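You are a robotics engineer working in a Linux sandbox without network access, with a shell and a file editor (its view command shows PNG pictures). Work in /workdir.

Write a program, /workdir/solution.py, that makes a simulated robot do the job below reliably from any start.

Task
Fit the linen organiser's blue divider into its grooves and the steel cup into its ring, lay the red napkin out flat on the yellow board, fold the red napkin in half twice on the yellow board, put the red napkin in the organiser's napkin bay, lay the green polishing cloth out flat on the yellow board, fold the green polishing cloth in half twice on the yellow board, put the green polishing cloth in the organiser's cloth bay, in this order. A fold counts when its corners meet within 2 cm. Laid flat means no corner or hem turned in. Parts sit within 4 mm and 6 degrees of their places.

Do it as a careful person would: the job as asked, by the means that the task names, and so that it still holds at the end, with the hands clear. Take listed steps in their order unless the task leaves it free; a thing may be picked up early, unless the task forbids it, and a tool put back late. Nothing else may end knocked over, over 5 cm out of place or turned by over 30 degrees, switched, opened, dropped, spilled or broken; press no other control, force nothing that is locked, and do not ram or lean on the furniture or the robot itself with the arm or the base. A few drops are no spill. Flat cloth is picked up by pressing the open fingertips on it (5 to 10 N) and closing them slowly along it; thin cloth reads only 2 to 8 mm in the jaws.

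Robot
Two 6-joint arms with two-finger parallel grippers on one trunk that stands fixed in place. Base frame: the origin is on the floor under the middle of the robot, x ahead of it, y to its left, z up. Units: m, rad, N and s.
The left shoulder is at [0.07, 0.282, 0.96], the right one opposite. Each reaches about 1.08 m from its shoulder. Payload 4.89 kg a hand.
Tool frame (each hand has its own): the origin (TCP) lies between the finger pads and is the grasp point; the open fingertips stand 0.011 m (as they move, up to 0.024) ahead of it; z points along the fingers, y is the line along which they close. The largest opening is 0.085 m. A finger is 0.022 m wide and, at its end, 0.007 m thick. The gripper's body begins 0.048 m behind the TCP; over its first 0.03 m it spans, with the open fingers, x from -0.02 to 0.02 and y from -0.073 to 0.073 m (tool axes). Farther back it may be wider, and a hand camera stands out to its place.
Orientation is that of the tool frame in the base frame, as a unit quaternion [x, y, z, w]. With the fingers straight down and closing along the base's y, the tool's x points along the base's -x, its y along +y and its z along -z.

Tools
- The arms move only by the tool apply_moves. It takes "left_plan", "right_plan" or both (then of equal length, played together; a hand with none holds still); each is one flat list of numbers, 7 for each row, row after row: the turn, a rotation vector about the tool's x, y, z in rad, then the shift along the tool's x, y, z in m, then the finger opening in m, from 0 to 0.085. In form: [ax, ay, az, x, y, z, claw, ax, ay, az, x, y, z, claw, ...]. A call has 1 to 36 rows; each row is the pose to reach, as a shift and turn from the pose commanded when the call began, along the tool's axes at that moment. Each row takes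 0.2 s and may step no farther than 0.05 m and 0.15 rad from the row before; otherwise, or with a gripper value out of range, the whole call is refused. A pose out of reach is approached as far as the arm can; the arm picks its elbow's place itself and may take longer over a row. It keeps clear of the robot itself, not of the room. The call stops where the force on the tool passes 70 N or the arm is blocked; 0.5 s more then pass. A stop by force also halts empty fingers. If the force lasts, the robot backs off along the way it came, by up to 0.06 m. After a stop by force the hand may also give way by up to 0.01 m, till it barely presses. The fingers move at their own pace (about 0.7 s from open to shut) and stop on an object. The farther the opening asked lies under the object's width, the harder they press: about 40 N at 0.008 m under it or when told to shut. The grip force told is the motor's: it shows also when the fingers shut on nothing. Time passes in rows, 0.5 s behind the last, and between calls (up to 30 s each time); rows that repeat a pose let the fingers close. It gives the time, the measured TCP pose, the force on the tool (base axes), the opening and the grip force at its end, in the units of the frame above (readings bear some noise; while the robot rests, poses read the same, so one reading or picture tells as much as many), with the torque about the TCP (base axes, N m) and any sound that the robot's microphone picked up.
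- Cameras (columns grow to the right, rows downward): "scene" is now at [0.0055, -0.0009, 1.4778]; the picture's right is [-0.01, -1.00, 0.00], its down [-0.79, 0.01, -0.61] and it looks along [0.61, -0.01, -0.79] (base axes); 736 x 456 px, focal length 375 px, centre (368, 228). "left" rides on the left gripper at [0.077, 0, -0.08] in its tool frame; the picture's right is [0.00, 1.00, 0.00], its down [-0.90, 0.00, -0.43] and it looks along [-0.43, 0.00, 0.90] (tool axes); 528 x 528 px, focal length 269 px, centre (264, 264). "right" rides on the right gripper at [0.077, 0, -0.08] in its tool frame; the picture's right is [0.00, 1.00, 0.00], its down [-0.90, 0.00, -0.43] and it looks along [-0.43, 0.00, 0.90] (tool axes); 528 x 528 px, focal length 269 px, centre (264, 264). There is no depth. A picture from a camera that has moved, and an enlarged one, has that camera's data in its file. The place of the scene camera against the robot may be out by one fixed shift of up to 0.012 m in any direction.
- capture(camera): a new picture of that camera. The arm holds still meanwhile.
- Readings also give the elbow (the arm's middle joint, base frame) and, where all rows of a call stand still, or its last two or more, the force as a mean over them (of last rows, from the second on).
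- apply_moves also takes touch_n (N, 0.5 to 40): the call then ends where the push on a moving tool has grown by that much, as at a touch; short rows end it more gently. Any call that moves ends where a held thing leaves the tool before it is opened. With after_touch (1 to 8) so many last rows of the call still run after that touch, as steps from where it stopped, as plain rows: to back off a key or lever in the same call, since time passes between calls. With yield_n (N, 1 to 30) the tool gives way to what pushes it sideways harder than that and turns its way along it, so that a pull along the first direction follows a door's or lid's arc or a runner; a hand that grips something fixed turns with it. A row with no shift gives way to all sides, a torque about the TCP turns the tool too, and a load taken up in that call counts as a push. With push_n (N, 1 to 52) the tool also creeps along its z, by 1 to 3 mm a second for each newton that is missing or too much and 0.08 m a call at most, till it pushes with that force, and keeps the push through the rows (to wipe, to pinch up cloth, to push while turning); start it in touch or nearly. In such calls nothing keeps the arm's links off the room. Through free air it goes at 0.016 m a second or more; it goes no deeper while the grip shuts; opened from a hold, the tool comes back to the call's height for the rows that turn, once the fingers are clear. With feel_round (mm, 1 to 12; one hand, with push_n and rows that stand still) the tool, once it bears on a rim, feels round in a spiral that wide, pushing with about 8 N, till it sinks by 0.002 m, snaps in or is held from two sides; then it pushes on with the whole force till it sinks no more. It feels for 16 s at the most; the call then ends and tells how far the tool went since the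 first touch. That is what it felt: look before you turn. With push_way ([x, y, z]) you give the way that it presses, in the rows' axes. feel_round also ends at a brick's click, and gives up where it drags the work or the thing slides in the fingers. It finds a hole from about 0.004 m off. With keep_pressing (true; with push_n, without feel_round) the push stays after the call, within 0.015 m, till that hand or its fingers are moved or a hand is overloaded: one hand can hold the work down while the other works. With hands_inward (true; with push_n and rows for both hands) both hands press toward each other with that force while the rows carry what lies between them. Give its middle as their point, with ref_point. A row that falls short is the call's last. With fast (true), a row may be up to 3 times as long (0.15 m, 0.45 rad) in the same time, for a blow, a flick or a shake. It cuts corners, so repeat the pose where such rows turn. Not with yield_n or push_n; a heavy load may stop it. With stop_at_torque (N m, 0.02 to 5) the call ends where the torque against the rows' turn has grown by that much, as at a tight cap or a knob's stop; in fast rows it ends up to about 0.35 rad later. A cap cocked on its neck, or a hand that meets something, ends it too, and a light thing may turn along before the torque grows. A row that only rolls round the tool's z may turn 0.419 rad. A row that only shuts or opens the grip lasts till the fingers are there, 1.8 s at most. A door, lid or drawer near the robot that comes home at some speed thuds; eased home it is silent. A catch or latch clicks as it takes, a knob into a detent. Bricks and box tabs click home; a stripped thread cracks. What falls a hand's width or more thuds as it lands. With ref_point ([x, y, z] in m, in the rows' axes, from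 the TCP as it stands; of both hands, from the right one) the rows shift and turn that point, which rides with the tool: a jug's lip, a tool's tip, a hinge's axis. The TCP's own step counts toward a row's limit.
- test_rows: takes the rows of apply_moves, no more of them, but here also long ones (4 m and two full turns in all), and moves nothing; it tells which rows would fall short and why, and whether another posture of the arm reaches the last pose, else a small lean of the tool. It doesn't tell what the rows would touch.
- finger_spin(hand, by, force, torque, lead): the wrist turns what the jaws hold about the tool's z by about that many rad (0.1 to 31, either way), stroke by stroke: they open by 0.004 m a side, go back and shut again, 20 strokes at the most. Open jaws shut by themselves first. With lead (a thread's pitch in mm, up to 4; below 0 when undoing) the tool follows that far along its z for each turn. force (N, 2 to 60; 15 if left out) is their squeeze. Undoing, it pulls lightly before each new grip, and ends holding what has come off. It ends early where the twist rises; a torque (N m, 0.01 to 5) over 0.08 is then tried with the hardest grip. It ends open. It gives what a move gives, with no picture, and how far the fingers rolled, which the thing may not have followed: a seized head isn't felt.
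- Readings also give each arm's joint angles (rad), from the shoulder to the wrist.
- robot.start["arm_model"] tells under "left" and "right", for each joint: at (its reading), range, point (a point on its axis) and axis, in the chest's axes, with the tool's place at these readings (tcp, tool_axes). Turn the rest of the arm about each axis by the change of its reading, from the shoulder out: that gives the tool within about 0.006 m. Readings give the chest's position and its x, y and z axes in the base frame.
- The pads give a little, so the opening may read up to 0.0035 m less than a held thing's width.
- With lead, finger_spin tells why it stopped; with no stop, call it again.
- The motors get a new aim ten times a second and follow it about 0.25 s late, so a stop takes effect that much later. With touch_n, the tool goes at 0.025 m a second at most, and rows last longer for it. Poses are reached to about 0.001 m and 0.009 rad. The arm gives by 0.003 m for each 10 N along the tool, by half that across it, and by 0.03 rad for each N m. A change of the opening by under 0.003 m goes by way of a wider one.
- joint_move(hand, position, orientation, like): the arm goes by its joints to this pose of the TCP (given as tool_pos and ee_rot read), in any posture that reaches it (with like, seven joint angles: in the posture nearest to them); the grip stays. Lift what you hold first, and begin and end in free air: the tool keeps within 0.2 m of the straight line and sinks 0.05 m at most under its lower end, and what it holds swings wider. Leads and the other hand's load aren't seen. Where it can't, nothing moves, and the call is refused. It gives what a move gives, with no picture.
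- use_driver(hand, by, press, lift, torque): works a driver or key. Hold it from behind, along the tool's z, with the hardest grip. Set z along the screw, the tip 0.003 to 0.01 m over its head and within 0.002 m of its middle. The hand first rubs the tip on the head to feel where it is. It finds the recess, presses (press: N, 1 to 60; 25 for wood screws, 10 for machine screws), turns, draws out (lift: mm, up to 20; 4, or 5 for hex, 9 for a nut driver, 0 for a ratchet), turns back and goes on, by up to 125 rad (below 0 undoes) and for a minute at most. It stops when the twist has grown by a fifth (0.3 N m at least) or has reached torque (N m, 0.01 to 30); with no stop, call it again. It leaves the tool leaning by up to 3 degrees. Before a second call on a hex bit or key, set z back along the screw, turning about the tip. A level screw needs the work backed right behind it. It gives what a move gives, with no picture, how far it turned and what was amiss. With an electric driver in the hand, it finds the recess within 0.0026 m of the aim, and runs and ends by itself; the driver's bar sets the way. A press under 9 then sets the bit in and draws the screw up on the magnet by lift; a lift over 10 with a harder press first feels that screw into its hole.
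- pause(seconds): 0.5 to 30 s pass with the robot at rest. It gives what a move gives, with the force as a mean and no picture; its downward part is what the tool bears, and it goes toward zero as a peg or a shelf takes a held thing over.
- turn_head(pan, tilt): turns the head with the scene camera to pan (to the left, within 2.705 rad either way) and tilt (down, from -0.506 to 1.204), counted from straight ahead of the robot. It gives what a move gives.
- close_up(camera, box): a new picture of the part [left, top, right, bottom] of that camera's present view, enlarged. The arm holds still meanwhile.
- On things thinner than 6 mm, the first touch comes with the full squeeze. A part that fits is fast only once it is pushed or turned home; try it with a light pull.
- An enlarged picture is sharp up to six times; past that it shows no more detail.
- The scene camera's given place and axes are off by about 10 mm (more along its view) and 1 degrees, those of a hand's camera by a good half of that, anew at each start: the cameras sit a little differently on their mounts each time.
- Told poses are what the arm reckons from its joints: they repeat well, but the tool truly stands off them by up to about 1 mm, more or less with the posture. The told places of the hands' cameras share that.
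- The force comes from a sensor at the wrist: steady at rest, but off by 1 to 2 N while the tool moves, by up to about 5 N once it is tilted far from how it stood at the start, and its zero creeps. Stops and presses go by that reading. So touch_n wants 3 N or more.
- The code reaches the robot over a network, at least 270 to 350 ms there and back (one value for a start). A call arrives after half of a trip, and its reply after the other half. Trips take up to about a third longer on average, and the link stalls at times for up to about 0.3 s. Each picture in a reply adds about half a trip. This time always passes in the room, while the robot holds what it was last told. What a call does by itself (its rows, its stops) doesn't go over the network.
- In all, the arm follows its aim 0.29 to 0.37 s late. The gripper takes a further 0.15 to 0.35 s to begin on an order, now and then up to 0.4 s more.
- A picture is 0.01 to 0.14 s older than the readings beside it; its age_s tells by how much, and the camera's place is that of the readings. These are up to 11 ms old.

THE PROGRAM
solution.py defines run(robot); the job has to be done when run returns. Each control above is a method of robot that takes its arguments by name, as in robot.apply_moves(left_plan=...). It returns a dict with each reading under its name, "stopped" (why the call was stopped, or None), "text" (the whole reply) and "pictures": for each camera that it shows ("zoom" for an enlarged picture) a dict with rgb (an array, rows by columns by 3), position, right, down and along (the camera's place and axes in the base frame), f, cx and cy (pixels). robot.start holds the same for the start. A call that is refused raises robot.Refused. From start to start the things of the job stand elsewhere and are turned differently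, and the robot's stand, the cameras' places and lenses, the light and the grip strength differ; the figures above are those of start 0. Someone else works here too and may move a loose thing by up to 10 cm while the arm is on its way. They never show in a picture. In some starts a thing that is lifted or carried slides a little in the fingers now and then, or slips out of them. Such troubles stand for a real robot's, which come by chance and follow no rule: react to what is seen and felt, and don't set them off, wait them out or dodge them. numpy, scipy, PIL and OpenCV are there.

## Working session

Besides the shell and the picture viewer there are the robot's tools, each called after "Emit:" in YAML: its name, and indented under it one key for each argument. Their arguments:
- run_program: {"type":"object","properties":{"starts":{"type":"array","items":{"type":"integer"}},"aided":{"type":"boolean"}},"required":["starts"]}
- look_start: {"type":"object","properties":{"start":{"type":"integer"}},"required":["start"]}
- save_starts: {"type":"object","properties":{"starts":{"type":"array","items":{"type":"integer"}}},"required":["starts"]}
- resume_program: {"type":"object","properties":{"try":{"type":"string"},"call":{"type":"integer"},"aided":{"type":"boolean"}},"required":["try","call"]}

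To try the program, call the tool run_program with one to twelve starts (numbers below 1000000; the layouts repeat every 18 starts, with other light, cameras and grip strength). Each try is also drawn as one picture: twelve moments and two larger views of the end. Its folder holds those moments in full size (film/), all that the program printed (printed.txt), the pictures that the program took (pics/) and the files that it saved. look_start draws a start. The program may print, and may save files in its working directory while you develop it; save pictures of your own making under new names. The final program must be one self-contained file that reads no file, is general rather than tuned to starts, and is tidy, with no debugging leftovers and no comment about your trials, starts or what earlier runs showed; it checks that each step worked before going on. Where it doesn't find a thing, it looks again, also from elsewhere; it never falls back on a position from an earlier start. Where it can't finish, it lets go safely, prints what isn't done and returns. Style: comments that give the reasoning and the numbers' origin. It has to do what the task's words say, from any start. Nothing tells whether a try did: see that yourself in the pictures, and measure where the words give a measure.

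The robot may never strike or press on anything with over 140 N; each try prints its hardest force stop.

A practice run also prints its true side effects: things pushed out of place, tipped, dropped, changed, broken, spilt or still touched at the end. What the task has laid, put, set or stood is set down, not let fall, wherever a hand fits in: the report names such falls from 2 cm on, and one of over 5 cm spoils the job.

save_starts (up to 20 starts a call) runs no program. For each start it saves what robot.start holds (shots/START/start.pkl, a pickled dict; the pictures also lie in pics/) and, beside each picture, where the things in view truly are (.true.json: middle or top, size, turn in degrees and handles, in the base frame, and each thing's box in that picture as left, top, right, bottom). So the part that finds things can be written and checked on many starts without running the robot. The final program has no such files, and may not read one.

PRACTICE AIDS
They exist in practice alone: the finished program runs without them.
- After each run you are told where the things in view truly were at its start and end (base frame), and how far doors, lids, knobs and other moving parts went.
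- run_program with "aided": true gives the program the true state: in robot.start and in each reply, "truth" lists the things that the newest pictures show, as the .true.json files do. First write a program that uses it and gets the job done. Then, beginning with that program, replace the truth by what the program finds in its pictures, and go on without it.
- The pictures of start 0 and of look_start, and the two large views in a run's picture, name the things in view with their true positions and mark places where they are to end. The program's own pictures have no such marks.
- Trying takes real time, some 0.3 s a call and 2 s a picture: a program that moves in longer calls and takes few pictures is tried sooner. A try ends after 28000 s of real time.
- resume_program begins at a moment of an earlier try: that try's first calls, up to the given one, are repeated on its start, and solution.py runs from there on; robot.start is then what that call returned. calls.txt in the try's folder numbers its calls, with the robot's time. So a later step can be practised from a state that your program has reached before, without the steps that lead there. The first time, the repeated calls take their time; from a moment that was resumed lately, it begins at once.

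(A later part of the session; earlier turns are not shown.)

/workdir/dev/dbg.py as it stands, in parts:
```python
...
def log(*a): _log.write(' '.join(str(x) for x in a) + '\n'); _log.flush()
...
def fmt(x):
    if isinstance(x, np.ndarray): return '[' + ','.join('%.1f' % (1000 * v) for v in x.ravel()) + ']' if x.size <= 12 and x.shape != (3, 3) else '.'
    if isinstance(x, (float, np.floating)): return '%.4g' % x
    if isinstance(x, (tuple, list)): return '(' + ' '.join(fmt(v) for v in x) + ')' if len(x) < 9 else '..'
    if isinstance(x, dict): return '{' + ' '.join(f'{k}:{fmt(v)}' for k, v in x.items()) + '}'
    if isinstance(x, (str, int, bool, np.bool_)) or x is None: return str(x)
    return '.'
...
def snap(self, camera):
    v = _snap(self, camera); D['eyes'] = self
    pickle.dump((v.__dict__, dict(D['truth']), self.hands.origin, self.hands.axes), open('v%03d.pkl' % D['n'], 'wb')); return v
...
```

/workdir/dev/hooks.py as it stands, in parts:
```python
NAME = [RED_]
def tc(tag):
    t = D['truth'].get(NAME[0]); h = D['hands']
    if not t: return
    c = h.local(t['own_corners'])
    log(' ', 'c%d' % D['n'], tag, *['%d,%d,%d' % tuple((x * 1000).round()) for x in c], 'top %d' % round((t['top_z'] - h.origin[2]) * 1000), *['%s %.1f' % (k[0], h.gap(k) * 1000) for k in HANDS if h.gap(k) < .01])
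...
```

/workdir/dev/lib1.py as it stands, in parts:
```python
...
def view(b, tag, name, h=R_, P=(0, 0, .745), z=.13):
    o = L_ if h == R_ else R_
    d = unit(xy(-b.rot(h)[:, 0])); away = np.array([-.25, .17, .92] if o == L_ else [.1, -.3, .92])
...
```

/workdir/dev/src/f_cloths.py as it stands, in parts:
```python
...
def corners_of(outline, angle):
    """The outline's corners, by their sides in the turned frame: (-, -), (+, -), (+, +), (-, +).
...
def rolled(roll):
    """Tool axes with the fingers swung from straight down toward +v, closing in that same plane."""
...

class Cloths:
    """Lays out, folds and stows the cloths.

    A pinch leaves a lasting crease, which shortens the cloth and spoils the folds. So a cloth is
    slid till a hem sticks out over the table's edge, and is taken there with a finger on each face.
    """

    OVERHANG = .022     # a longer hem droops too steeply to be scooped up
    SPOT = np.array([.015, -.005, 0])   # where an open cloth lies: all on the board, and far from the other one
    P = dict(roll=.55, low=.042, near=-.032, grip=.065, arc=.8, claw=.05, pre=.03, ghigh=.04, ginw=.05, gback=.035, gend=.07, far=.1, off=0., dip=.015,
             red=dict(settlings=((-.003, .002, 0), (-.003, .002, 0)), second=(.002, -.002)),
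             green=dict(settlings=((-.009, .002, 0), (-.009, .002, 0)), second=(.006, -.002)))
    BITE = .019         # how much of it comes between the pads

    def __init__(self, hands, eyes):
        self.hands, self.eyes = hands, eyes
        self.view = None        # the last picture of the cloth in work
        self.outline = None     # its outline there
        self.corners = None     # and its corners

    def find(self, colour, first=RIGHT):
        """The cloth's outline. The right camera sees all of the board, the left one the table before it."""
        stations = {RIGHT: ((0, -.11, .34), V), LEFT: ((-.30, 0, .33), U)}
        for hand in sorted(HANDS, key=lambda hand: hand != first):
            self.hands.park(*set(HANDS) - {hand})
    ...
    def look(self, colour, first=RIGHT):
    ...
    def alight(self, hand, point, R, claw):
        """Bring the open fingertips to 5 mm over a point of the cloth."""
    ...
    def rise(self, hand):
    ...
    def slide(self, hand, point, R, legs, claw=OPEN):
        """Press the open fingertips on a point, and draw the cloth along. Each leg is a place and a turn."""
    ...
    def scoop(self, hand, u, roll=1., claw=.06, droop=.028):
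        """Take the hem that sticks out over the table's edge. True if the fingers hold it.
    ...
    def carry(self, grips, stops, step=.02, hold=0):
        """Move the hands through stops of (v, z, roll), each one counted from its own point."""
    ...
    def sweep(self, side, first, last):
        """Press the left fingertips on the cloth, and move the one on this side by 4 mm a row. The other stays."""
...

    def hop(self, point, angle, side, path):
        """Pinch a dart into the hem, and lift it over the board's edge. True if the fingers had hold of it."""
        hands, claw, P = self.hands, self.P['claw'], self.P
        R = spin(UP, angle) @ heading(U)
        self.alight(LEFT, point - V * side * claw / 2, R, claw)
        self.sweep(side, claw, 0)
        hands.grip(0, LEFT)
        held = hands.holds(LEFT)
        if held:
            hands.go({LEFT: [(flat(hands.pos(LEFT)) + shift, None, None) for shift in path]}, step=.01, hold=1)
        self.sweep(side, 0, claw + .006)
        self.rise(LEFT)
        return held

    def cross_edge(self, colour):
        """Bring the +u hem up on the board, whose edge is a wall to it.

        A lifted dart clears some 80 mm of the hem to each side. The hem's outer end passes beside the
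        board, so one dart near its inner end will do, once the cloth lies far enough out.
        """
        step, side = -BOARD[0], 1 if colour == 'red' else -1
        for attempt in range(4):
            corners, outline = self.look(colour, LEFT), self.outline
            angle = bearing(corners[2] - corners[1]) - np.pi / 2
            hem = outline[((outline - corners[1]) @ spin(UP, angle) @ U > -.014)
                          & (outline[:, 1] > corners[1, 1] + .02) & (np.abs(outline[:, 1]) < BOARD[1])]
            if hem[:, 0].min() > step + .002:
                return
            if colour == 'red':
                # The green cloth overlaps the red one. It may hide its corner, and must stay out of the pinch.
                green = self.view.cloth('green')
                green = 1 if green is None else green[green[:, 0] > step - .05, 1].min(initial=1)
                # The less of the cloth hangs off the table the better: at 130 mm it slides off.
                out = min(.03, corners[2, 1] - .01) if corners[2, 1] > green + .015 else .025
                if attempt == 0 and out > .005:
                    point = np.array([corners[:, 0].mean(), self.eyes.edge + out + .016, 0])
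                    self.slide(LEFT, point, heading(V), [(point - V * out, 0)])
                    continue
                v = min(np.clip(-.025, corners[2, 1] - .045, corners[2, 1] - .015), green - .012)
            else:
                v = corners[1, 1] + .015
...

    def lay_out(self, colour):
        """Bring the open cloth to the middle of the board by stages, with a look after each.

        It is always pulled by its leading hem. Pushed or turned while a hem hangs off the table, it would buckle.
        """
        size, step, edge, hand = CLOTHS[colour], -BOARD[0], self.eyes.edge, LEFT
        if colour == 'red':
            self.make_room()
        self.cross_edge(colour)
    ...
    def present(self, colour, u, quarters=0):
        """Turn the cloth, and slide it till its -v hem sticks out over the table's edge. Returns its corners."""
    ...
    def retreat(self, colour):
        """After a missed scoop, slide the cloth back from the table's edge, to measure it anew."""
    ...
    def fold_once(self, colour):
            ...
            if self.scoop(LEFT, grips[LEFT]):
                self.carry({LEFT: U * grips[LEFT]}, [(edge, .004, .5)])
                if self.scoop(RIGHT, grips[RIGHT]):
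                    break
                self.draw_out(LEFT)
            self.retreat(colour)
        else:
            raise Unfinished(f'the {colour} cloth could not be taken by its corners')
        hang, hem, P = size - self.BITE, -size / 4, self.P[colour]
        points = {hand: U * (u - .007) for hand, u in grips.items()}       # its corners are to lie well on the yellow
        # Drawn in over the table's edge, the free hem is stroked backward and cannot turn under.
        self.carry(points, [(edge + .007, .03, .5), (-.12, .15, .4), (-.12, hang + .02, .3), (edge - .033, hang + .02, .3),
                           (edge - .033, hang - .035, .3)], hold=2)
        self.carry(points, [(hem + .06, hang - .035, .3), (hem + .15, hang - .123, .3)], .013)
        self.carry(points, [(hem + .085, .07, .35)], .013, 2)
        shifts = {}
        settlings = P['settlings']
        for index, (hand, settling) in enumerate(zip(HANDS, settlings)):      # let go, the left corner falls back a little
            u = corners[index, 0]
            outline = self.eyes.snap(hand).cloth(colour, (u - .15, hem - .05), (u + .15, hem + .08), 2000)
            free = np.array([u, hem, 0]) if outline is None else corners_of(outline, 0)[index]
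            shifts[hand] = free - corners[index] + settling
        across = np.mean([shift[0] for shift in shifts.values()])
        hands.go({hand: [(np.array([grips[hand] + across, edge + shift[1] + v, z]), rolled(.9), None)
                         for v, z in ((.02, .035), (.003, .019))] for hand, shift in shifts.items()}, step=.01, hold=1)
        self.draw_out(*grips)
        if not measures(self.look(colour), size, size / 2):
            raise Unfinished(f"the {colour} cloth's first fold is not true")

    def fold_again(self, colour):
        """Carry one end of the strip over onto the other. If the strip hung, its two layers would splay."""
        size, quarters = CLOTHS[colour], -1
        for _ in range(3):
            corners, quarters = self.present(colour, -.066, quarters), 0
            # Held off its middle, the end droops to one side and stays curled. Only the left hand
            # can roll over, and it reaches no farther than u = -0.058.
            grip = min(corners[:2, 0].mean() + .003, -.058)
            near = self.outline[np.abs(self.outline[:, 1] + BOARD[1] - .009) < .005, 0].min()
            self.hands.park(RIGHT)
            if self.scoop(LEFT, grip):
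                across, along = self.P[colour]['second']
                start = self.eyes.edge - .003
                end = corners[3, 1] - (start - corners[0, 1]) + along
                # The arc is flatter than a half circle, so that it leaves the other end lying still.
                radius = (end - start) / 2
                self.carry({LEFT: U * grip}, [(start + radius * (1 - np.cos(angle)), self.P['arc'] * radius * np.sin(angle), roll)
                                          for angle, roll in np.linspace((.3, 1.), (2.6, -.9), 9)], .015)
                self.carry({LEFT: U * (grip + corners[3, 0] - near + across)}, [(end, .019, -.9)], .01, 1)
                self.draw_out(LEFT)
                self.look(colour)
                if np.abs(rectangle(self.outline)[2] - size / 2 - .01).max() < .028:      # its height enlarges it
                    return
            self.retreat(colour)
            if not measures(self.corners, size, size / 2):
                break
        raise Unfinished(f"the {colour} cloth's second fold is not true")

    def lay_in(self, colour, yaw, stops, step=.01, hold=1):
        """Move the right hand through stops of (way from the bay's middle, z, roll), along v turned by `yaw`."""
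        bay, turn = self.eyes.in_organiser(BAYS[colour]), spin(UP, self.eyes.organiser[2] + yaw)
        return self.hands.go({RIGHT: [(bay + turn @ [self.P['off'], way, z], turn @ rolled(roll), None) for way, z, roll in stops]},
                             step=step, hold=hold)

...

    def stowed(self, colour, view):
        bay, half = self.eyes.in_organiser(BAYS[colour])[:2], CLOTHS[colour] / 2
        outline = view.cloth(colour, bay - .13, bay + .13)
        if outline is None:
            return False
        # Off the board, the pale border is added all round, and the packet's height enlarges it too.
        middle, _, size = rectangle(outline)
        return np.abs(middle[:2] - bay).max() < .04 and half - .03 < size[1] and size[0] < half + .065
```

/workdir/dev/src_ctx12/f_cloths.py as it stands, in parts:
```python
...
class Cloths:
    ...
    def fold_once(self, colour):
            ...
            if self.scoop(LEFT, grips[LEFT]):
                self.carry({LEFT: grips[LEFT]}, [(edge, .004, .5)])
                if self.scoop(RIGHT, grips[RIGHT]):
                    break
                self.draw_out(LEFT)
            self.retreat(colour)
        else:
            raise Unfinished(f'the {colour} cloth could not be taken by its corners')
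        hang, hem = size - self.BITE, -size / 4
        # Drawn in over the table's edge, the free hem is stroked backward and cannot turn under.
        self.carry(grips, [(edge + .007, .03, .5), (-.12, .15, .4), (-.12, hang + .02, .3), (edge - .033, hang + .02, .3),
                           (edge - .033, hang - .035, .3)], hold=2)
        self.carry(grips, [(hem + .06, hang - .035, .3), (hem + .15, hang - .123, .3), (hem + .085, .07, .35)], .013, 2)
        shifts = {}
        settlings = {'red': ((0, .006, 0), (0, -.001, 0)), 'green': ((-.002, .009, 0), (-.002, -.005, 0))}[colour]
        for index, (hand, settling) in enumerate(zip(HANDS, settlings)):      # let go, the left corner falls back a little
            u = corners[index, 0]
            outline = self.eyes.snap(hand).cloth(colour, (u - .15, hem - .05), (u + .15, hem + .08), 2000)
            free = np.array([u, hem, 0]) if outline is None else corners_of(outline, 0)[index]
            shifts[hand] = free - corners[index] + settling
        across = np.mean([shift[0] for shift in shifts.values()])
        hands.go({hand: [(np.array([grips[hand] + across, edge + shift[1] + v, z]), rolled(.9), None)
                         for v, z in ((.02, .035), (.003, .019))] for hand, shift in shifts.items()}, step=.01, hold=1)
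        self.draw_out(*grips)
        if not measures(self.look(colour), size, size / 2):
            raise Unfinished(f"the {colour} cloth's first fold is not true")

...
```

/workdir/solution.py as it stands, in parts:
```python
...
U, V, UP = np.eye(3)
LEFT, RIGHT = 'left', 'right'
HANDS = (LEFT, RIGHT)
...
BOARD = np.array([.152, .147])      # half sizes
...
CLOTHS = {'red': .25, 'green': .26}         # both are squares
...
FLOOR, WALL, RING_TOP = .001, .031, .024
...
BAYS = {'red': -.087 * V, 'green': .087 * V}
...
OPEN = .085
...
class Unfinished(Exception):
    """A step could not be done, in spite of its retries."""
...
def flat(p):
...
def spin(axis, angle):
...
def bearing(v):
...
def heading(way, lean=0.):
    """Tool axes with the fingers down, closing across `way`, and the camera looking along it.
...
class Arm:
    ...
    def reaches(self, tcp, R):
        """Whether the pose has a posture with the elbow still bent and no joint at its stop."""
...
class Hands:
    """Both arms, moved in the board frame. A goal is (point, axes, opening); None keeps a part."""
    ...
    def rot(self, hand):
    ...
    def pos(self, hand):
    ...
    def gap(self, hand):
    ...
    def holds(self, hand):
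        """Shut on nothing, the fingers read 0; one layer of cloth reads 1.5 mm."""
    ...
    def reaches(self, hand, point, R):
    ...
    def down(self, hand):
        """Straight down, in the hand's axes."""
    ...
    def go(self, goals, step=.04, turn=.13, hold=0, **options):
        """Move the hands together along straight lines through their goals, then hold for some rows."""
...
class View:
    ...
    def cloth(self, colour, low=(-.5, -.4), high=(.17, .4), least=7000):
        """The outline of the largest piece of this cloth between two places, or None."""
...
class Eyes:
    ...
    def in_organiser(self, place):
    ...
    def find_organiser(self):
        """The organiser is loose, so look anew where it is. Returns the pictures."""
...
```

```bash
cd /workdir/dev; python3 - <<'E'
p='src/f_cloths.py'; s=open(p).read()
def rep(a,b):
    global s
    assert s.count(a)==1,(s.count(a),a); s=s.replace(a,b)
# class head
i=s.index('class Cloths:'); j=s.index('    def __init__(self, hands, eyes):',i)
s=s[:i]+'''class Cloths:
    """Lays out, folds and stows the cloths.

    A pinch leaves a lasting crease, which shortens the cloth and spoils the folds. So a cloth is
    slid till a hem sticks out over the table's edge, and is taken there with a finger on each face.
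    """

    OVERHANG = .022     # a longer hem droops too steeply to be scooped up
    BITE = .019         # how much of it comes between the pads
    SPOT = np.array([.015, -.005, 0])   # where an open cloth lies: all on the board, and far from the other one
    # A folded-over layer settles aside as it is let go, the thicker green one more. These (u, v) aims make up for it.
    FIRST_AIM = {'red': (-.003, .002), 'green': (-.009, .002)}
    SECOND_AIM = {'red': (.002, -.002), 'green': (.006, -.002)}
    # The way that a packet is drawn into its bay, from v. For the cloth bay, the cup bars the other one.
    STOW_TURN = {'red': -np.pi / 2, 'green': 0.}

'''+s[j:]
i=s.index('    def hop('); j=s.index('    def lay_out(')
s=s[:i]+'''    def hop(self, point, angle, side, path):
        """Pinch a dart into the hem, and lift it along the path. True if the fingers had hold of it.

        The dart runs across the hem, so its crease shortens no layer of the folds.
        """
        hands, claw = self.hands, .05       # between fingers under 40 mm apart, the cloth may not buckle
        self.alight(LEFT, point - V * side * claw / 2, spin(UP, angle) @ heading(U), claw)
        self.sweep(side, claw, 0)
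        hands.grip(0, LEFT)
        held = hands.holds(LEFT)
        if held:
            hands.go({LEFT: [(flat(hands.pos(LEFT)) + shift, None, None) for shift in path]}, step=.01, hold=1)
        self.sweep(side, 0, claw + .006)
        self.rise(LEFT)
        return held

    def hang_out(self, corners, green):
        """Slide the red cloth toward the table's edge, till its inner corner is near v = 0.01. True if it was moved.

        Some 60 mm then hang down. Their weight keeps the hem taut as it passes the board's corner;
        that of 130 mm would draw the cloth off the table. `green` is the v where the other cloth begins.
        """
        edge = self.eyes.edge
        if corners[1, 1] < edge - .008:     # the outer corner hardly droops, so it tells where the inner one is
            out = min(.05, corners[1, 1] + CLOTHS['red'] - .01)
        elif corners[2, 1] > green + .015:
            out = min(.03, corners[2, 1] - .01)
        else:                               # the inner corner is hidden
            out = .025
        # The dart is made before the board's edge, and over 30 mm of hem ahead of it would turn under.
        back = np.clip(corners[2, 0] + BOARD[0] - .016, 0, .02)
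        if out > .005:
            point = np.array([corners[:, 0].mean(), edge + out + .016, 0])
            self.slide(LEFT, point, heading(V), [(point - V * out - U * back, 0)])
        return out > .005

    def cross_edge(self, colour):
        """Bring the +u hem up on the board, whose edge is a wall to it.

        A lifted dart clears some 80 mm of the hem to each side. The hem's outer end passes beside the
        board, so one dart near its inner end will do.
        """
        step, side = -BOARD[0], 1 if colour == 'red' else -1
        for attempt in range(4):
            corners, outline = self.look(colour, LEFT), self.outline
            angle = bearing(corners[2] - corners[1]) - np.pi / 2
            hem = outline[((outline - corners[1]) @ spin(UP, angle) @ U > -.014)
                          & (outline[:, 1] > corners[1, 1] + .02) & (np.abs(outline[:, 1]) < BOARD[1])]
            if hem[:, 0].min(initial=1) > step + .002:
                return
            if colour == 'red':     # the green cloth overlaps it, and must stay out of the pinch
                green = self.view.cloth('green')
                green = 1 if green is None else green[green[:, 0] > step - .05, 1].min(initial=1)
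                if attempt == 0 and self.hang_out(corners, green):
                    continue
                v = min(np.clip(-.025, corners[2, 1] - .045, corners[2, 1] - .015), green - .012)
            else:
                v = corners[1, 1] + .015
            # The dart is 18 mm behind the hem, but both fingers must stand on one side of the board's edge.
            u = hem[np.abs(hem[:, 1] - v + side * .025).argmin(), 0]
            u = (u if u > step + .035 else min(u, step - .025 * abs(angle))) - .018
            # The hem lands while it moves away from its inner corner, which then trails and cannot turn under.
            if colour == 'red':
                path = (0, .005, .055), (.06, .025, .055), (.095, .005, .012), (.10, .005, .004)
            else:
                far = max(step + .07 - u, .05)
                path = (0, -.005, .04), (far - .035, -.05, .04), (far - .005, -.035, .012), (far, -.035, .004)
            if self.hop(np.array([u, v, 0]), angle, side, path):
                return
        raise Unfinished(f"the {colour} cloth could not be lifted over the board's edge")

'''+s[j:]
i=s.index("        hang, hem, P = size"); j=s.index("        self.draw_out(*grips)")
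s=s[:i]+'''        hang, hem = size - self.BITE, -size / 4
        points = {hand: U * (u - .007) for hand, u in grips.items()}       # the corners are to lie well on the yellow
        # Drawn in over the table's edge, the free hem is stroked backward and cannot turn under.
        self.carry(points, [(edge + .007, .03, .5), (-.12, .15, .4), (-.12, hang + .02, .3), (edge - .033, hang + .02, .3),
                            (edge - .033, hang - .035, .3)], hold=2)
        self.carry(points, [(hem + .06, hang - .035, .3), (hem + .15, hang - .123, .3), (hem + .085, .07, .35)], .013, 2)
        # Each hand's camera now sees the free corner that it has to meet.
        shifts = {}
        for hand, corner, index in zip(HANDS, corners, range(2)):
            outline = self.eyes.snap(hand).cloth(colour, (corner[0] - .15, hem - .05), (corner[0] + .15, hem + .08), 2000)
            free = np.array([corner[0], hem, 0]) if outline is None else corners_of(outline, 0)[index]
            shifts[hand] = (free - corner)[:2] + self.FIRST_AIM[colour]
        across = np.mean([shift[0] for shift in shifts.values()])
        hands.go({hand: [(np.array([grips[hand] + across, edge + shift[1] + v, z]), rolled(.9), None)
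                         for v, z in ((.02, .035), (.003, .019))] for hand, shift in shifts.items()}, step=.01, hold=1)
'''+s[j:]
rep("across, along = self.P[colour]['second']","across, along = self.SECOND_AIM[colour]")
rep("""self.carry({LEFT: U * grip}, [(start + radius * (1 - np.cos(angle)), self.P['arc'] * radius * np.sin(angle), roll)
                                          for angle""","""self.carry({LEFT: U * grip}, [(start + radius * (1 - np.cos(angle)), .8 * radius * np.sin(angle), roll)
                                              for angle""")
i=s.index('    def lay_in('); j=s.index('    def stowed(')
s=s[:i]+'''    def over_bay(self, colour, way, z, roll):
        """The right hand's goal, this far from a bay's middle toward the wall that the packet is drawn over."""
        turn = spin(UP, self.eyes.organiser[2] + self.STOW_TURN[colour])
        return self.eyes.in_organiser(BAYS[colour]) + turn @ [0, way, z], turn @ rolled(roll), None

    def lay_down(self, colour):
        """Draw the hanging packet in over its bay's far wall, which strokes the free hems backward.

        The wall is at 0.085, and the hems may hang 15 mm behind the fingertips. One that came down inside would turn under.
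        """
        hands, goal, hang = self.hands, partial(self.over_bay, colour), CLOTHS[colour] / 2 - self.BITE
        lean = next((lean for lean in (.7, .9) if hands.reaches(RIGHT, *goal(.105, WALL + hang + .02, lean)[:2])), 1.1)
        hands.go({RIGHT: [goal(-.02, .18, .7), goal(.105, WALL + hang + .02, lean)]}, step=.02, hold=2)
        middle = goal(0, 0, 0)[0]
        far = np.linalg.norm(flat(hands.pos(RIGHT)) - middle) - .002       # as far as the arm got
        hands.go({RIGHT: [goal(far, WALL + hang - .015, lean), goal(.03, WALL + .06, .7), goal(-.032, .042, .55)]},
                 step=.01, hold=1)

    def stow(self, colour):
        """Take the packet by the middle of its last fold, which keeps the layers in line, and lay it in its bay."""
        hands, edge = self.hands, self.eyes.edge
        self.eyes.find_organiser()
        for _ in range(3):
            grip = self.present(colour, .075)[:2, 0].mean()
            if self.scoop(RIGHT, grip, 1.2, OPEN, .015):
                break
            self.retreat(colour)
        else:
            raise Unfinished(f'the folded {colour} cloth could not be taken')
        self.carry({RIGHT: U * grip}, [(edge + .007, .03, 1.), (-.14, .18, .7)])
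        self.lay_down(colour)
        # The lower finger stays nearly still as the hand opens, and is then drawn out along itself.
        hands.go({RIGHT: (hands.pos(RIGHT) + hands.rot(RIGHT)[:, 1] * .008, None, .024)}, hold=3)
        hands.go({RIGHT: [self.over_bay(colour, way, z, .55) for way, z in ((-.041, .072), (-.05, .12))]}, step=.008, hold=1)
        if not self.stowed(colour, self.eyes.look(RIGHT, *self.eyes.OVER_BAYS)):
            raise Unfinished(f'the {colour} cloth does not lie folded in its bay')

'''+s[j:]
open(p,'w').write(s)
E
grep -n "self.P\b\|P\[" src/*.py; sed -i 's/for hand, corner, index in zip(HANDS, corners, range(2)):/for index, (hand, corner) in enumerate(zip(HANDS, corners)):/' src/f_cloths.py
cat > x27.py <<'E'
_do = Cloths.draw_out
def draw_out(self, *h):
    tc('placed'); return _do(self, *h)
Cloths.draw_out = draw_out
_grip = Hands.grip
def grip(self, claw, *h):
    _grip(self, claw, *h)
    if claw == 0 and self.gap(h[0]) > .0045 and self.gap(h[0]) < .02 and 'red' in NAME[0] + 'red' and D['n'] > 100: log('     gap after grip', fmt(self.gap(h[0])))
Hands.grip = grip
E
./mk.sh dbg.py hooks.py t3.py x26.py x27.py; python3 -m pyflakes ../solution.py 2>/dev/null | head
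```

```text
ok
```

```bash
cd /workdir/dev; python3 - <<'E'
p='src/f_cloths.py'; s=open(p).read()
a="""        self.carry(points, [(hem + .06, hang - .035, .3), (hem + .15, hang - .123, .3), (hem + .085, .07, .35)], .013, 2)
"""
b="""        # The fold forms where the hands turn back, so they stop there and cut no corner.
        self.carry(points, [(hem + .06, hang - .035, .3), (hem + .15, hang - .123, .3)], .013)
        self.carry(points, [(hem + .085, .07, .35)], .013, 2)
"""
assert a in s; open(p,'w').write(s.replace(a,b))
E
./mk.sh dbg.py hooks.py t3.py x26.py x27.py
```

```text
ok
```

Emit:
run_program:
  starts: [206,216,214,208,200,202,215,217,211,205,188,180]
  aided: true

```text
start 206: the program ran to its end; ended at 906 s after 331 calls; force stops 0; side effects: none; picture: runs/090_start206/film.png
truly, at the start (base frame, m): divider middle [0.911, 0.092, 0.773], turned -51.0 degrees; straw cup middle [0.788, 0.189, 0.775], turned 136.0 degrees; red napkin middle [0.517, 0.116, 0.74], its own corners [[0.341, 0.119, 0.717], [0.5, -0.06, 0.739], [0.69, 0.106, 0.741], [0.527, 0.288, 0.729]], 100% lying open; yellow board top [0.757, -0.045, 0.744], turned -45.0 degrees; organiser's napkin bay top [0.905, -0.264, 0.745], turned -45.0 degrees; green polishing cloth middle [0.656, 0.266, 0.739], its own corners [[0.473, 0.259, 0.716], [0.647, 0.082, 0.742], [0.837, 0.263, 0.741], [0.666, 0.436, 0.71]], 100% lying open; organiser's cloth bay top [1.028, -0.141, 0.745], turned -45.0 degrees; linen organiser middle [0.946, -0.182, 0.757], turned -45.0 degrees; divider rest middle [0.911, 0.092, 0.75], turned -51.0 degrees
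truly, at the end (base frame, m): divider middle [0.969, -0.203, 0.772], turned -45.0 degrees; straw cup middle [0.99, -0.018, 0.78], turned 125.0 degrees; red napkin middle [0.898, -0.259, 0.749], its own corners [[0.984, -0.256, 0.747], [0.982, -0.263, 0.748], [0.977, -0.26, 0.75], [0.977, -0.253, 0.746]], 28% lying open; yellow board top [0.757, -0.045, 0.744], turned -45.0 degrees; organiser's napkin bay top [0.906, -0.264, 0.745], turned -45.0 degrees; green polishing cloth middle [1.032, -0.15, 0.754], its own corners [[1.031, -0.061, 0.746], [1.037, -0.063, 0.747], [1.025, -0.064, 0.75], [1.024, -0.086, 0.746]], 28% lying open; organiser's cloth bay top [1.03, -0.141, 0.745], turned -45.0 degrees; linen organiser middle [0.947, -0.181, 0.757], turned -45.0 degrees

start 216: the program ran to its end; ended at 928 s after 356 calls; force stops 0; side effects: none; picture: runs/090_start216/film.png
truly, at the start (base frame, m): divider middle [0.856, 0.049, 0.773], turned -47.0 degrees; straw cup middle [0.77, 0.16, 0.775], turned 129.0 degrees; red napkin middle [0.476, 0.061, 0.739], its own corners [[0.304, 0.094, 0.717], [0.448, -0.091, 0.698], [0.644, 0.02, 0.747], [0.512, 0.231, 0.741]], 100% lying open; yellow board top [0.721, -0.081, 0.744], turned -45.0 degrees; organiser's napkin bay top [0.87, -0.3, 0.745], turned -45.0 degrees; green polishing cloth middle [0.612, 0.219, 0.739], its own corners [[0.43, 0.203, 0.715], [0.611, 0.035, 0.745], [0.792, 0.225, 0.741], [0.616, 0.388, 0.709]], 100% lying open; organiser's cloth bay top [0.993, -0.177, 0.745], turned -45.0 degrees; measure leaflet middle [0.956, 0.459, 0.873], turned 45.0 degrees; divider rest middle [0.856, 0.049, 0.75], turned -47.0 degrees; linen organiser middle [0.91, -0.217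, 0.757], turned -45.0 degrees
truly, at the end (base frame, m): divider middle [0.931, -0.238, 0.772], turned -45.0 degrees; straw cup middle [0.951, -0.053, 0.78], turned 124.0 degrees; red napkin middle [0.859, -0.297, 0.75], its own corners [[0.945, -0.3, 0.746], [0.939, -0.307, 0.748], [0.938, -0.298, 0.753], [0.939, -0.293, 0.746]], 28% lying open; yellow board top [0.721, -0.081, 0.744], turned -45.0 degrees; organiser's napkin bay top [0.87, -0.3, 0.745], turned -45.0 degrees; green polishing cloth middle [0.996, -0.176, 0.749], its own corners [[0.99, -0.084, 0.748], [0.998, -0.09, 0.749], [0.991, -0.094, 0.75], [0.992, -0.091, 0.746]], 28% lying open; organiser's cloth bay top [0.993, -0.177, 0.745], turned -45.0 degrees; linen organiser middle [0.91, -0.217, 0.757], turned -45.0 degrees

start 214: the program ran to its end; ended at 887 s after 339 calls; force stops 0; side effects: none; picture: runs/090_start214/film.png
truly, at the start (base frame, m): divider middle [0.761, 0.025, 0.773], turned -43.0 degrees; straw cup middle [0.657, 0.113, 0.775], turned 131.0 degrees; red napkin middle [0.361, 0.035, 0.739], its own corners [[0.179, 0.032, 0.733], [0.358, -0.141, 0.731], [0.534, 0.035, 0.741], [0.358, 0.208, 0.73]], 100% lying open; yellow board top [0.615, -0.116, 0.744], turned -45.0 degrees; organiser's napkin bay top [0.764, -0.335, 0.745], turned -45.0 degrees; green polishing cloth middle [0.511, 0.171, 0.741], its own corners [[0.32, 0.162, 0.739], [0.511, -0.013, 0.747], [0.692, 0.177, 0.741], [0.503, 0.351, 0.73]], 100% lying open; organiser's cloth bay top [0.887, -0.212, 0.745], turned -45.0 degrees; linen organiser middle [0.804, -0.253, 0.757], turned -45.0 degrees; measure leaflet middle [0.849, 0.423, 0.873], turned 45.0 degrees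; divider rest middle [0.761, 0.025, 0.75], turned -43.0 degrees; valve spring middle [0.898, 0.064, 0.763], turned 135.0 degrees; plunger middle [0.955, 0.12, 0.777], turned 135.0 degrees
truly, at the end (base frame, m): divider middle [0.826, -0.274, 0.772], turned -45.0 degrees; straw cup middle [0.846, -0.089, 0.78], turned 117.0 degrees; red napkin middle [0.749, -0.328, 0.752], its own corners [[0.834, -0.335, 0.747], [0.828, -0.347, 0.748], [0.829, -0.339, 0.75], [0.824, -0.333, 0.746]], 27% lying open; yellow board top [0.615, -0.116, 0.744], turned -45.0 degrees; organiser's napkin bay top [0.764, -0.335, 0.745], turned -45.0 degrees; green polishing cloth middle [0.886, -0.214, 0.749], its own corners [[0.877, -0.121, 0.748], [0.886, -0.127, 0.749], [0.879, -0.133, 0.751], [0.88, -0.129, 0.746]], 29% lying open; organiser's cloth bay top [0.887, -0.212, 0.745], turned -45.0 degrees; linen organiser middle [0.804, -0.253, 0.757], turned -45.0 degrees

start 208: the program ran to its end; ended at 896 s after 330 calls; force stops 0; side effects: none; picture: runs/090_start208/film.png
truly, at the start (base frame, m): divider middle [0.873, 0.197, 0.773], turned -35.0 degrees; straw cup middle [0.781, 0.291, 0.775], turned 131.0 degrees; red napkin middle [0.486, 0.181, 0.74], its own corners [[0.324, 0.174, 0.699], [0.504, 0.006, 0.732], [0.657, 0.204, 0.747], [0.459, 0.354, 0.74]], 100% lying open; yellow board top [0.721, 0.061, 0.744], turned -45.0 degrees; organiser's napkin bay top [0.87, -0.158, 0.745], turned -45.0 degrees; green polishing cloth middle [0.616, 0.353, 0.74], its own corners [[0.426, 0.345, 0.734], [0.615, 0.169, 0.746], [0.797, 0.359, 0.741], [0.61, 0.532, 0.724]], 100% lying open; organiser's cloth bay top [0.993, -0.035, 0.745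], turned -45.0 degrees; measure leaflet middle [0.956, 0.6, 0.873], turned 45.0 degrees; linen organiser middle [0.91, -0.076, 0.757], turned -45.0 degrees
truly, at the end (base frame, m): divider middle [0.932, -0.096, 0.772], turned -45.0 degrees; straw cup middle [0.952, 0.089, 0.78], turned 134.0 degrees; red napkin middle [0.858, -0.155, 0.75], its own corners [[0.941, -0.161, 0.746], [0.94, -0.167, 0.748], [0.94, -0.158, 0.754], [0.937, -0.156, 0.746]], 28% lying open; yellow board top [0.721, 0.061, 0.744], turned -45.0 degrees; organiser's napkin bay top [0.87, -0.158, 0.745], turned -45.0 degrees; green polishing cloth middle [0.999, -0.037, 0.75], its own corners [[0.991, 0.055, 0.747], [0.999, 0.051, 0.748], [0.995, 0.047, 0.751], [0.997, 0.046, 0.746]], 28% lying open; organiser's cloth bay top [0.993, -0.035, 0.745], turned -45.0 degrees; linen organiser middle [0.911, -0.076, 0.757], turned -45.0 degrees

start 200: the program ran to its end; ended at 863 s after 329 calls; force stops 0; side effects: none; picture: runs/090_start200/film.png
truly, at the start (base frame, m): divider middle [0.832, 0.082, 0.773], turned -40.0 degrees; straw cup middle [0.745, 0.177, 0.775], turned 142.0 degrees; red napkin middle [0.439, 0.084, 0.739], its own corners [[0.259, 0.099, 0.727], [0.435, -0.075, 0.702], [0.61, 0.069, 0.748], [0.449, 0.258, 0.741]], 100% lying open; yellow board top [0.686, -0.045, 0.744], turned -45.0 degrees; organiser's napkin bay top [0.834, -0.264, 0.745], turned -45.0 degrees; green polishing cloth middle [0.578, 0.249, 0.739], its own corners [[0.409, 0.26, 0.698], [0.542, 0.069, 0.741], [0.756, 0.22, 0.741], [0.603, 0.429, 0.732]], 100% lying open; organiser's cloth bay top [0.957, -0.141, 0.745], turned -45.0 degrees; linen organiser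 middle [0.875, -0.182, 0.757], turned -45.0 degrees; divider rest middle [0.832, 0.082, 0.75], turned -40.0 degrees
truly, at the end (base frame, m): divider middle [0.897, -0.203, 0.772], turned -45.0 degrees; straw cup middle [0.917, -0.018, 0.78], turned 132.0 degrees; red napkin middle [0.825, -0.26, 0.749], its own corners [[0.914, -0.26, 0.746], [0.91, -0.262, 0.747], [0.905, -0.256, 0.749], [0.904, -0.254, 0.746]], 28% lying open; yellow board top [0.686, -0.045, 0.744], turned -45.0 degrees; organiser's napkin bay top [0.834, -0.264, 0.745], turned -45.0 degrees; green polishing cloth middle [0.963, -0.14, 0.75], its own corners [[0.955, -0.048, 0.748], [0.961, -0.056, 0.749], [0.951, -0.056, 0.751], [0.957, -0.055, 0.746]], 27% lying open; organiser's cloth bay top [0.957, -0.141, 0.745], turned -45.0 degrees; linen organiser middle [0.875, -0.182, 0.757], turned -45.0 degrees

start 202: the program ran to its end; ended at 903 s after 337 calls; force stops 0; side effects: none; picture: runs/090_start202/film.png
truly, at the start (base frame, m): divider middle [0.794, 0.06, 0.773], turned -46.0 degrees; straw cup middle [0.697, 0.147, 0.775], turned 146.0 degrees; red napkin middle [0.44, 0.053, 0.741], its own corners [[0.257, 0.052, 0.741], [0.434, -0.124, 0.74], [0.614, 0.053, 0.745], [0.437, 0.228, 0.741]], 100% lying open; yellow board top [0.651, -0.081, 0.744], turned -45.0 degrees; organiser's napkin bay top [0.799, -0.3, 0.745], turned -45.0 degrees; green polishing cloth middle [0.549, 0.229, 0.739], its own corners [[0.387, 0.23, 0.69], [0.514, 0.048, 0.741], [0.727, 0.202, 0.741], [0.571, 0.402, 0.718]], 99% lying open; organiser's cloth bay top [0.922, -0.177, 0.745], turned -45.0 degrees; divider rest middle [0.794, 0.06, 0.75], turned -46.0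 degrees; linen organiser middle [0.84, -0.217, 0.757], turned -45.0 degrees
truly, at the end (base frame, m): divider middle [0.861, -0.239, 0.772], turned -45.0 degrees; straw cup middle [0.88, -0.053, 0.78], turned -82.0 degrees; red napkin middle [0.784, -0.296, 0.75], its own corners [[0.869, -0.299, 0.746], [0.866, -0.305, 0.748], [0.866, -0.299, 0.749], [0.863, -0.294, 0.746]], 27% lying open; yellow board top [0.651, -0.081, 0.744], turned -45.0 degrees; organiser's napkin bay top [0.799, -0.3, 0.745], turned -45.0 degrees; green polishing cloth middle [0.927, -0.178, 0.75], its own corners [[0.925, -0.089, 0.748], [0.931, -0.093, 0.749], [0.925, -0.095, 0.75], [0.928, -0.094, 0.746]], 28% lying open; organiser's cloth bay top [0.922, -0.177, 0.745], turned -45.0 degrees; linen organiser middle [0.84, -0.217, 0.757], turned -45.0 degrees

start 215: the program ran to its end; ended at 813 s after 317 calls; force stops 0; side effects: none; picture: runs/090_start215/film.png
truly, at the start (base frame, m): divider middle [0.798, 0.194, 0.773], turned -47.0 degrees; straw cup middle [0.711, 0.286, 0.775], turned 142.0 degrees; red napkin middle [0.392, 0.211, 0.739], its own corners [[0.22, 0.205, 0.712], [0.387, 0.042, 0.718], [0.565, 0.206, 0.741], [0.395, 0.385, 0.732]], 100% lying open; yellow board top [0.651, 0.061, 0.744], turned -45.0 degrees; organiser's napkin bay top [0.799, -0.158, 0.745], turned -45.0 degrees; green polishing cloth middle [0.551, 0.351, 0.741], its own corners [[0.361, 0.326, 0.742], [0.567, 0.167, 0.747], [0.73, 0.373, 0.741], [0.532, 0.524, 0.717]], 100% lying open; organiser's cloth bay top [0.922, -0.035, 0.745], turned -45.0 degrees; measure leaflet middle [0.885, 0.6, 0.873], turned 45.0 degrees; divider rest middle [0.798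, 0.194, 0.75], turned -47.0 degrees
truly, at the end (base frame, m): divider middle [0.862, -0.098, 0.772], turned -45.0 degrees; straw cup middle [0.882, 0.088, 0.78], turned 131.0 degrees; red napkin middle [0.785, -0.153, 0.75], its own corners [[0.869, -0.162, 0.747], [0.867, -0.167, 0.747], [0.868, -0.158, 0.75], [0.863, -0.159, 0.746]], 28% lying open; yellow board top [0.651, 0.061, 0.744], turned -45.0 degrees; organiser's napkin bay top [0.799, -0.159, 0.745], turned -45.0 degrees; green polishing cloth middle [0.925, -0.043, 0.752], its own corners [[0.917, 0.046, 0.747], [0.921, 0.045, 0.749], [0.914, 0.043, 0.75], [0.927, 0.035, 0.746]], 27% lying open; organiser's cloth bay top [0.923, -0.036, 0.745], turned -45.0 degrees; linen organiser middle [0.84, -0.076, 0.757], turned -45.0 degrees

start 217: the program ran to its end; ended at 851 s after 325 calls; force stops 0; side effects: none; picture: runs/090_start217/film.png
truly, at the start (base frame, m): divider middle [0.868, 0.121, 0.773], turned -43.0 degrees; straw cup middle [0.769, 0.215, 0.775], turned 140.0 degrees; red napkin middle [0.487, 0.099, 0.738], its own corners [[0.322, 0.108, 0.701], [0.502, -0.064, 0.709], [0.659, 0.104, 0.745], [0.476, 0.273, 0.741]], 96% lying open; yellow board top [0.721, -0.01, 0.744], turned -45.0 degrees; organiser's napkin bay top [0.87, -0.229, 0.745], turned -45.0 degrees; green polishing cloth middle [0.625, 0.293, 0.74], its own corners [[0.435, 0.277, 0.734], [0.632, 0.109, 0.747], [0.806, 0.306, 0.741], [0.618, 0.464, 0.711]], 100% lying open; organiser's cloth bay top [0.993, -0.106, 0.745], turned -45.0 degrees; measure leaflet middle [0.956, 0.529, 0.873], turned 45.0 degrees; divider rest middle [0.868, 0.121, 0.75], turned -43.0 degrees
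truly, at the end (base frame, m): divider middle [0.932, -0.167, 0.772], turned -45.0 degrees; straw cup middle [0.952, 0.017, 0.78], turned 145.0 degrees; red napkin middle [0.856, -0.223, 0.75], its own corners [[0.94, -0.229, 0.747], [0.94, -0.231, 0.747], [0.941, -0.223, 0.749], [0.934, -0.226, 0.746]], 28% lying open; yellow board top [0.721, -0.01, 0.744], turned -45.0 degrees; organiser's napkin bay top [0.87, -0.229, 0.745], turned -45.0 degrees; green polishing cloth middle [0.996, -0.112, 0.75], its own corners [[0.997, -0.022, 0.748], [1.004, -0.027, 0.748], [0.986, -0.026, 0.748], [1.001, -0.028, 0.746]], 27% lying open; organiser's cloth bay top [0.993, -0.106, 0.745], turned -45.0 degrees; linen organiser middle [0.911, -0.147, 0.757], turned -45.0 degrees

start 211: the program ran to its end; ended at 892 s after 355 calls; force stops 0; side effects: none; picture: runs/090_start211/film.png
truly, at the start (base frame, m): divider middle [0.826, 0.169, 0.773], turned -39.0 degrees; straw cup middle [0.732, 0.253, 0.775], turned 137.0 degrees; red napkin middle [0.433, 0.167, 0.739], its own corners [[0.251, 0.179, 0.734], [0.425, 0.002, 0.71], [0.605, 0.154, 0.746], [0.443, 0.341, 0.738]], 100% lying open; yellow board top [0.686, 0.025, 0.744], turned -45.0 degrees; organiser's napkin bay top [0.834, -0.194, 0.745], turned -45.0 degrees; green polishing cloth middle [0.593, 0.34, 0.739], its own corners [[0.408, 0.34, 0.721], [0.581, 0.156, 0.742], [0.774, 0.335, 0.741], [0.595, 0.504, 0.705]], 100% lying open; organiser's cloth bay top [0.957, -0.071, 0.745], turned -45.0 degrees; measure leaflet middle [0.92, 0.565, 0.873], turned 45.0 degrees
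truly, at the end (base frame, m): divider middle [0.896, -0.132, 0.772], turned -45.0 degrees; straw cup middle [0.917, 0.053, 0.78], turned 147.0 degrees; red napkin middle [0.827, -0.198, 0.75], its own corners [[0.906, -0.239, 0.755], [0.91, -0.235, 0.76], [0.905, -0.184, 0.747], [0.897, -0.167, 0.746]], 32% lying open; yellow board top [0.686, 0.025, 0.744], turned -45.0 degrees; organiser's napkin bay top [0.834, -0.193, 0.745], turned -45.0 degrees; green polishing cloth middle [0.959, -0.075, 0.75], its own corners [[0.96, 0.014, 0.747], [0.966, 0.012, 0.748], [0.96, 0.011, 0.749], [0.967, 0.005, 0.746]], 27% lying open; organiser's cloth bay top [0.958, -0.07, 0.745], turned -45.0 degrees; linen organiser middle [0.875, -0.11, 0.757], turned -45.0 degrees

start 205: the program ran to its end; ended at 892 s after 358 calls; force stops 0; side effects: none; picture: runs/090_start205/film.png
truly, at the start (base frame, m): divider middle [0.829, -0.052, 0.773], turned -42.0 degrees; straw cup middle [0.739, 0.035, 0.775], turned 137.0 degrees; red napkin middle [0.437, -0.04, 0.739], its own corners [[0.266, -0.015, 0.711], [0.409, -0.199, 0.705], [0.606, -0.074, 0.749], [0.467, 0.133, 0.741]], 100% lying open; yellow board top [0.686, -0.187, 0.744], turned -45.0 degrees; organiser's napkin bay top [0.834, -0.406, 0.745], turned -45.0 degrees; green polishing cloth middle [0.591, 0.119, 0.74], its own corners [[0.413, 0.13, 0.707], [0.561, -0.063, 0.742], [0.771, 0.095, 0.741], [0.61, 0.292, 0.717]], 100% lying open; organiser's cloth bay top [0.957, -0.283, 0.745], turned -45.0 degrees; measure leaflet middle [0.92, 0.353, 0.873], turned 45.0 degrees; linen organiser middle [0.875, -0.324, 0.757], turned -45.0 degrees; divider rest middle [0.829, -0.052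, 0.75], turned -42.0 degrees; valve spring middle [0.969, -0.007, 0.763], turned 135.0 degrees
truly, at the end (base frame, m): divider middle [0.898, -0.344, 0.772], turned -45.0 degrees; straw cup middle [0.916, -0.158, 0.78], turned 118.0 degrees; red napkin middle [0.826, -0.401, 0.749], its own corners [[0.914, -0.402, 0.747], [0.906, -0.407, 0.748], [0.903, -0.401, 0.752], [0.909, -0.403, 0.746]], 29% lying open; yellow board top [0.686, -0.187, 0.744], turned -45.0 degrees; organiser's napkin bay top [0.836, -0.405, 0.745], turned -45.0 degrees; green polishing cloth middle [0.963, -0.288, 0.75], its own corners [[0.961, -0.2, 0.747], [0.967, -0.204, 0.748], [0.951, -0.201, 0.749], [0.963, -0.205, 0.746]], 27% lying open; organiser's cloth bay top [0.959, -0.282, 0.745], turned -45.0 degrees; linen organiser middle [0.876, -0.323, 0.757], turned -45.0 degrees

start 188: the program ran to its end; ended at 891 s after 346 calls; force stops 0; side effects: none; picture: runs/090_start188/film.png
truly, at the start (base frame, m): divider middle [0.911, 0.092, 0.773], turned -51.0 degrees; straw cup middle [0.788, 0.189, 0.775], turned 136.0 degrees; red napkin middle [0.517, 0.116, 0.74], its own corners [[0.341, 0.119, 0.717], [0.5, -0.06, 0.739], [0.69, 0.106, 0.741], [0.527, 0.288, 0.729]], 100% lying open; yellow board top [0.757, -0.045, 0.744], turned -45.0 degrees; organiser's napkin bay top [0.905, -0.264, 0.745], turned -45.0 degrees; green polishing cloth middle [0.656, 0.266, 0.739], its own corners [[0.473, 0.259, 0.716], [0.647, 0.082, 0.742], [0.837, 0.263, 0.741], [0.666, 0.436, 0.71]], 100% lying open; organiser's cloth bay top [1.028, -0.141, 0.745], turned -45.0 degrees
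truly, at the end (base frame, m): divider middle [0.967, -0.202, 0.772], turned -45.0 degrees; straw cup middle [0.987, -0.017, 0.78], turned 125.0 degrees; red napkin middle [0.894, -0.262, 0.751], its own corners [[0.983, -0.267, 0.747], [0.975, -0.275, 0.747], [0.972, -0.266, 0.75], [0.972, -0.262, 0.746]], 27% lying open; yellow board top [0.757, -0.045, 0.744], turned -45.0 degrees; organiser's napkin bay top [0.905, -0.264, 0.745], turned -45.0 degrees; green polishing cloth middle [1.038, -0.14, 0.75], its own corners [[1.036, -0.048, 0.747], [1.041, -0.053, 0.749], [1.034, -0.057, 0.751], [1.035, -0.057, 0.746]], 28% lying open; organiser's cloth bay top [1.028, -0.141, 0.745], turned -45.0 degrees; linen organiser middle [0.946, -0.182, 0.757], turned -45.0 degrees

start 180: the program ran to its end; ended at 888 s after 337 calls; force stops 0; side effects: none; picture: runs/090_start180/film.png
truly, at the start (base frame, m): divider middle [0.856, 0.049, 0.773], turned -47.0 degrees; straw cup middle [0.77, 0.16, 0.775], turned 129.0 degrees; red napkin middle [0.476, 0.061, 0.739], its own corners [[0.304, 0.094, 0.717], [0.448, -0.091, 0.698], [0.644, 0.02, 0.747], [0.512, 0.231, 0.741]], 100% lying open; yellow board top [0.721, -0.081, 0.744], turned -45.0 degrees; organiser's napkin bay top [0.87, -0.3, 0.745], turned -45.0 degrees; green polishing cloth middle [0.612, 0.219, 0.739], its own corners [[0.43, 0.203, 0.715], [0.611, 0.035, 0.745], [0.792, 0.225, 0.741], [0.616, 0.388, 0.709]], 100% lying open; organiser's cloth bay top [0.993, -0.177, 0.745], turned -45.0 degrees; measure leaflet middle [0.956, 0.459, 0.873], turned 45.0 degrees
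truly, at the end (base frame, m): divider middle [0.933, -0.24, 0.772], turned -45.0 degrees; straw cup middle [0.953, -0.054, 0.78], turned 117.0 degrees; red napkin middle [0.861, -0.295, 0.751], its own corners [[0.947, -0.289, 0.747], [0.941, -0.299, 0.747], [0.938, -0.289, 0.755], [0.939, -0.285, 0.746]], 27% lying open; yellow board top [0.721, -0.081, 0.744], turned -45.0 degrees; organiser's napkin bay top [0.871, -0.3, 0.745], turned -45.0 degrees; green polishing cloth middle [0.999, -0.181, 0.75], its own corners [[0.992, -0.09, 0.748], [1.002, -0.096, 0.749], [0.995, -0.096, 0.75], [0.996, -0.096, 0.746]], 27% lying open; organiser's cloth bay top [0.994, -0.177, 0.745], turned -45.0 degrees; linen organiser middle [0.911, -0.218, 0.757], turned -45.0 degrees
```

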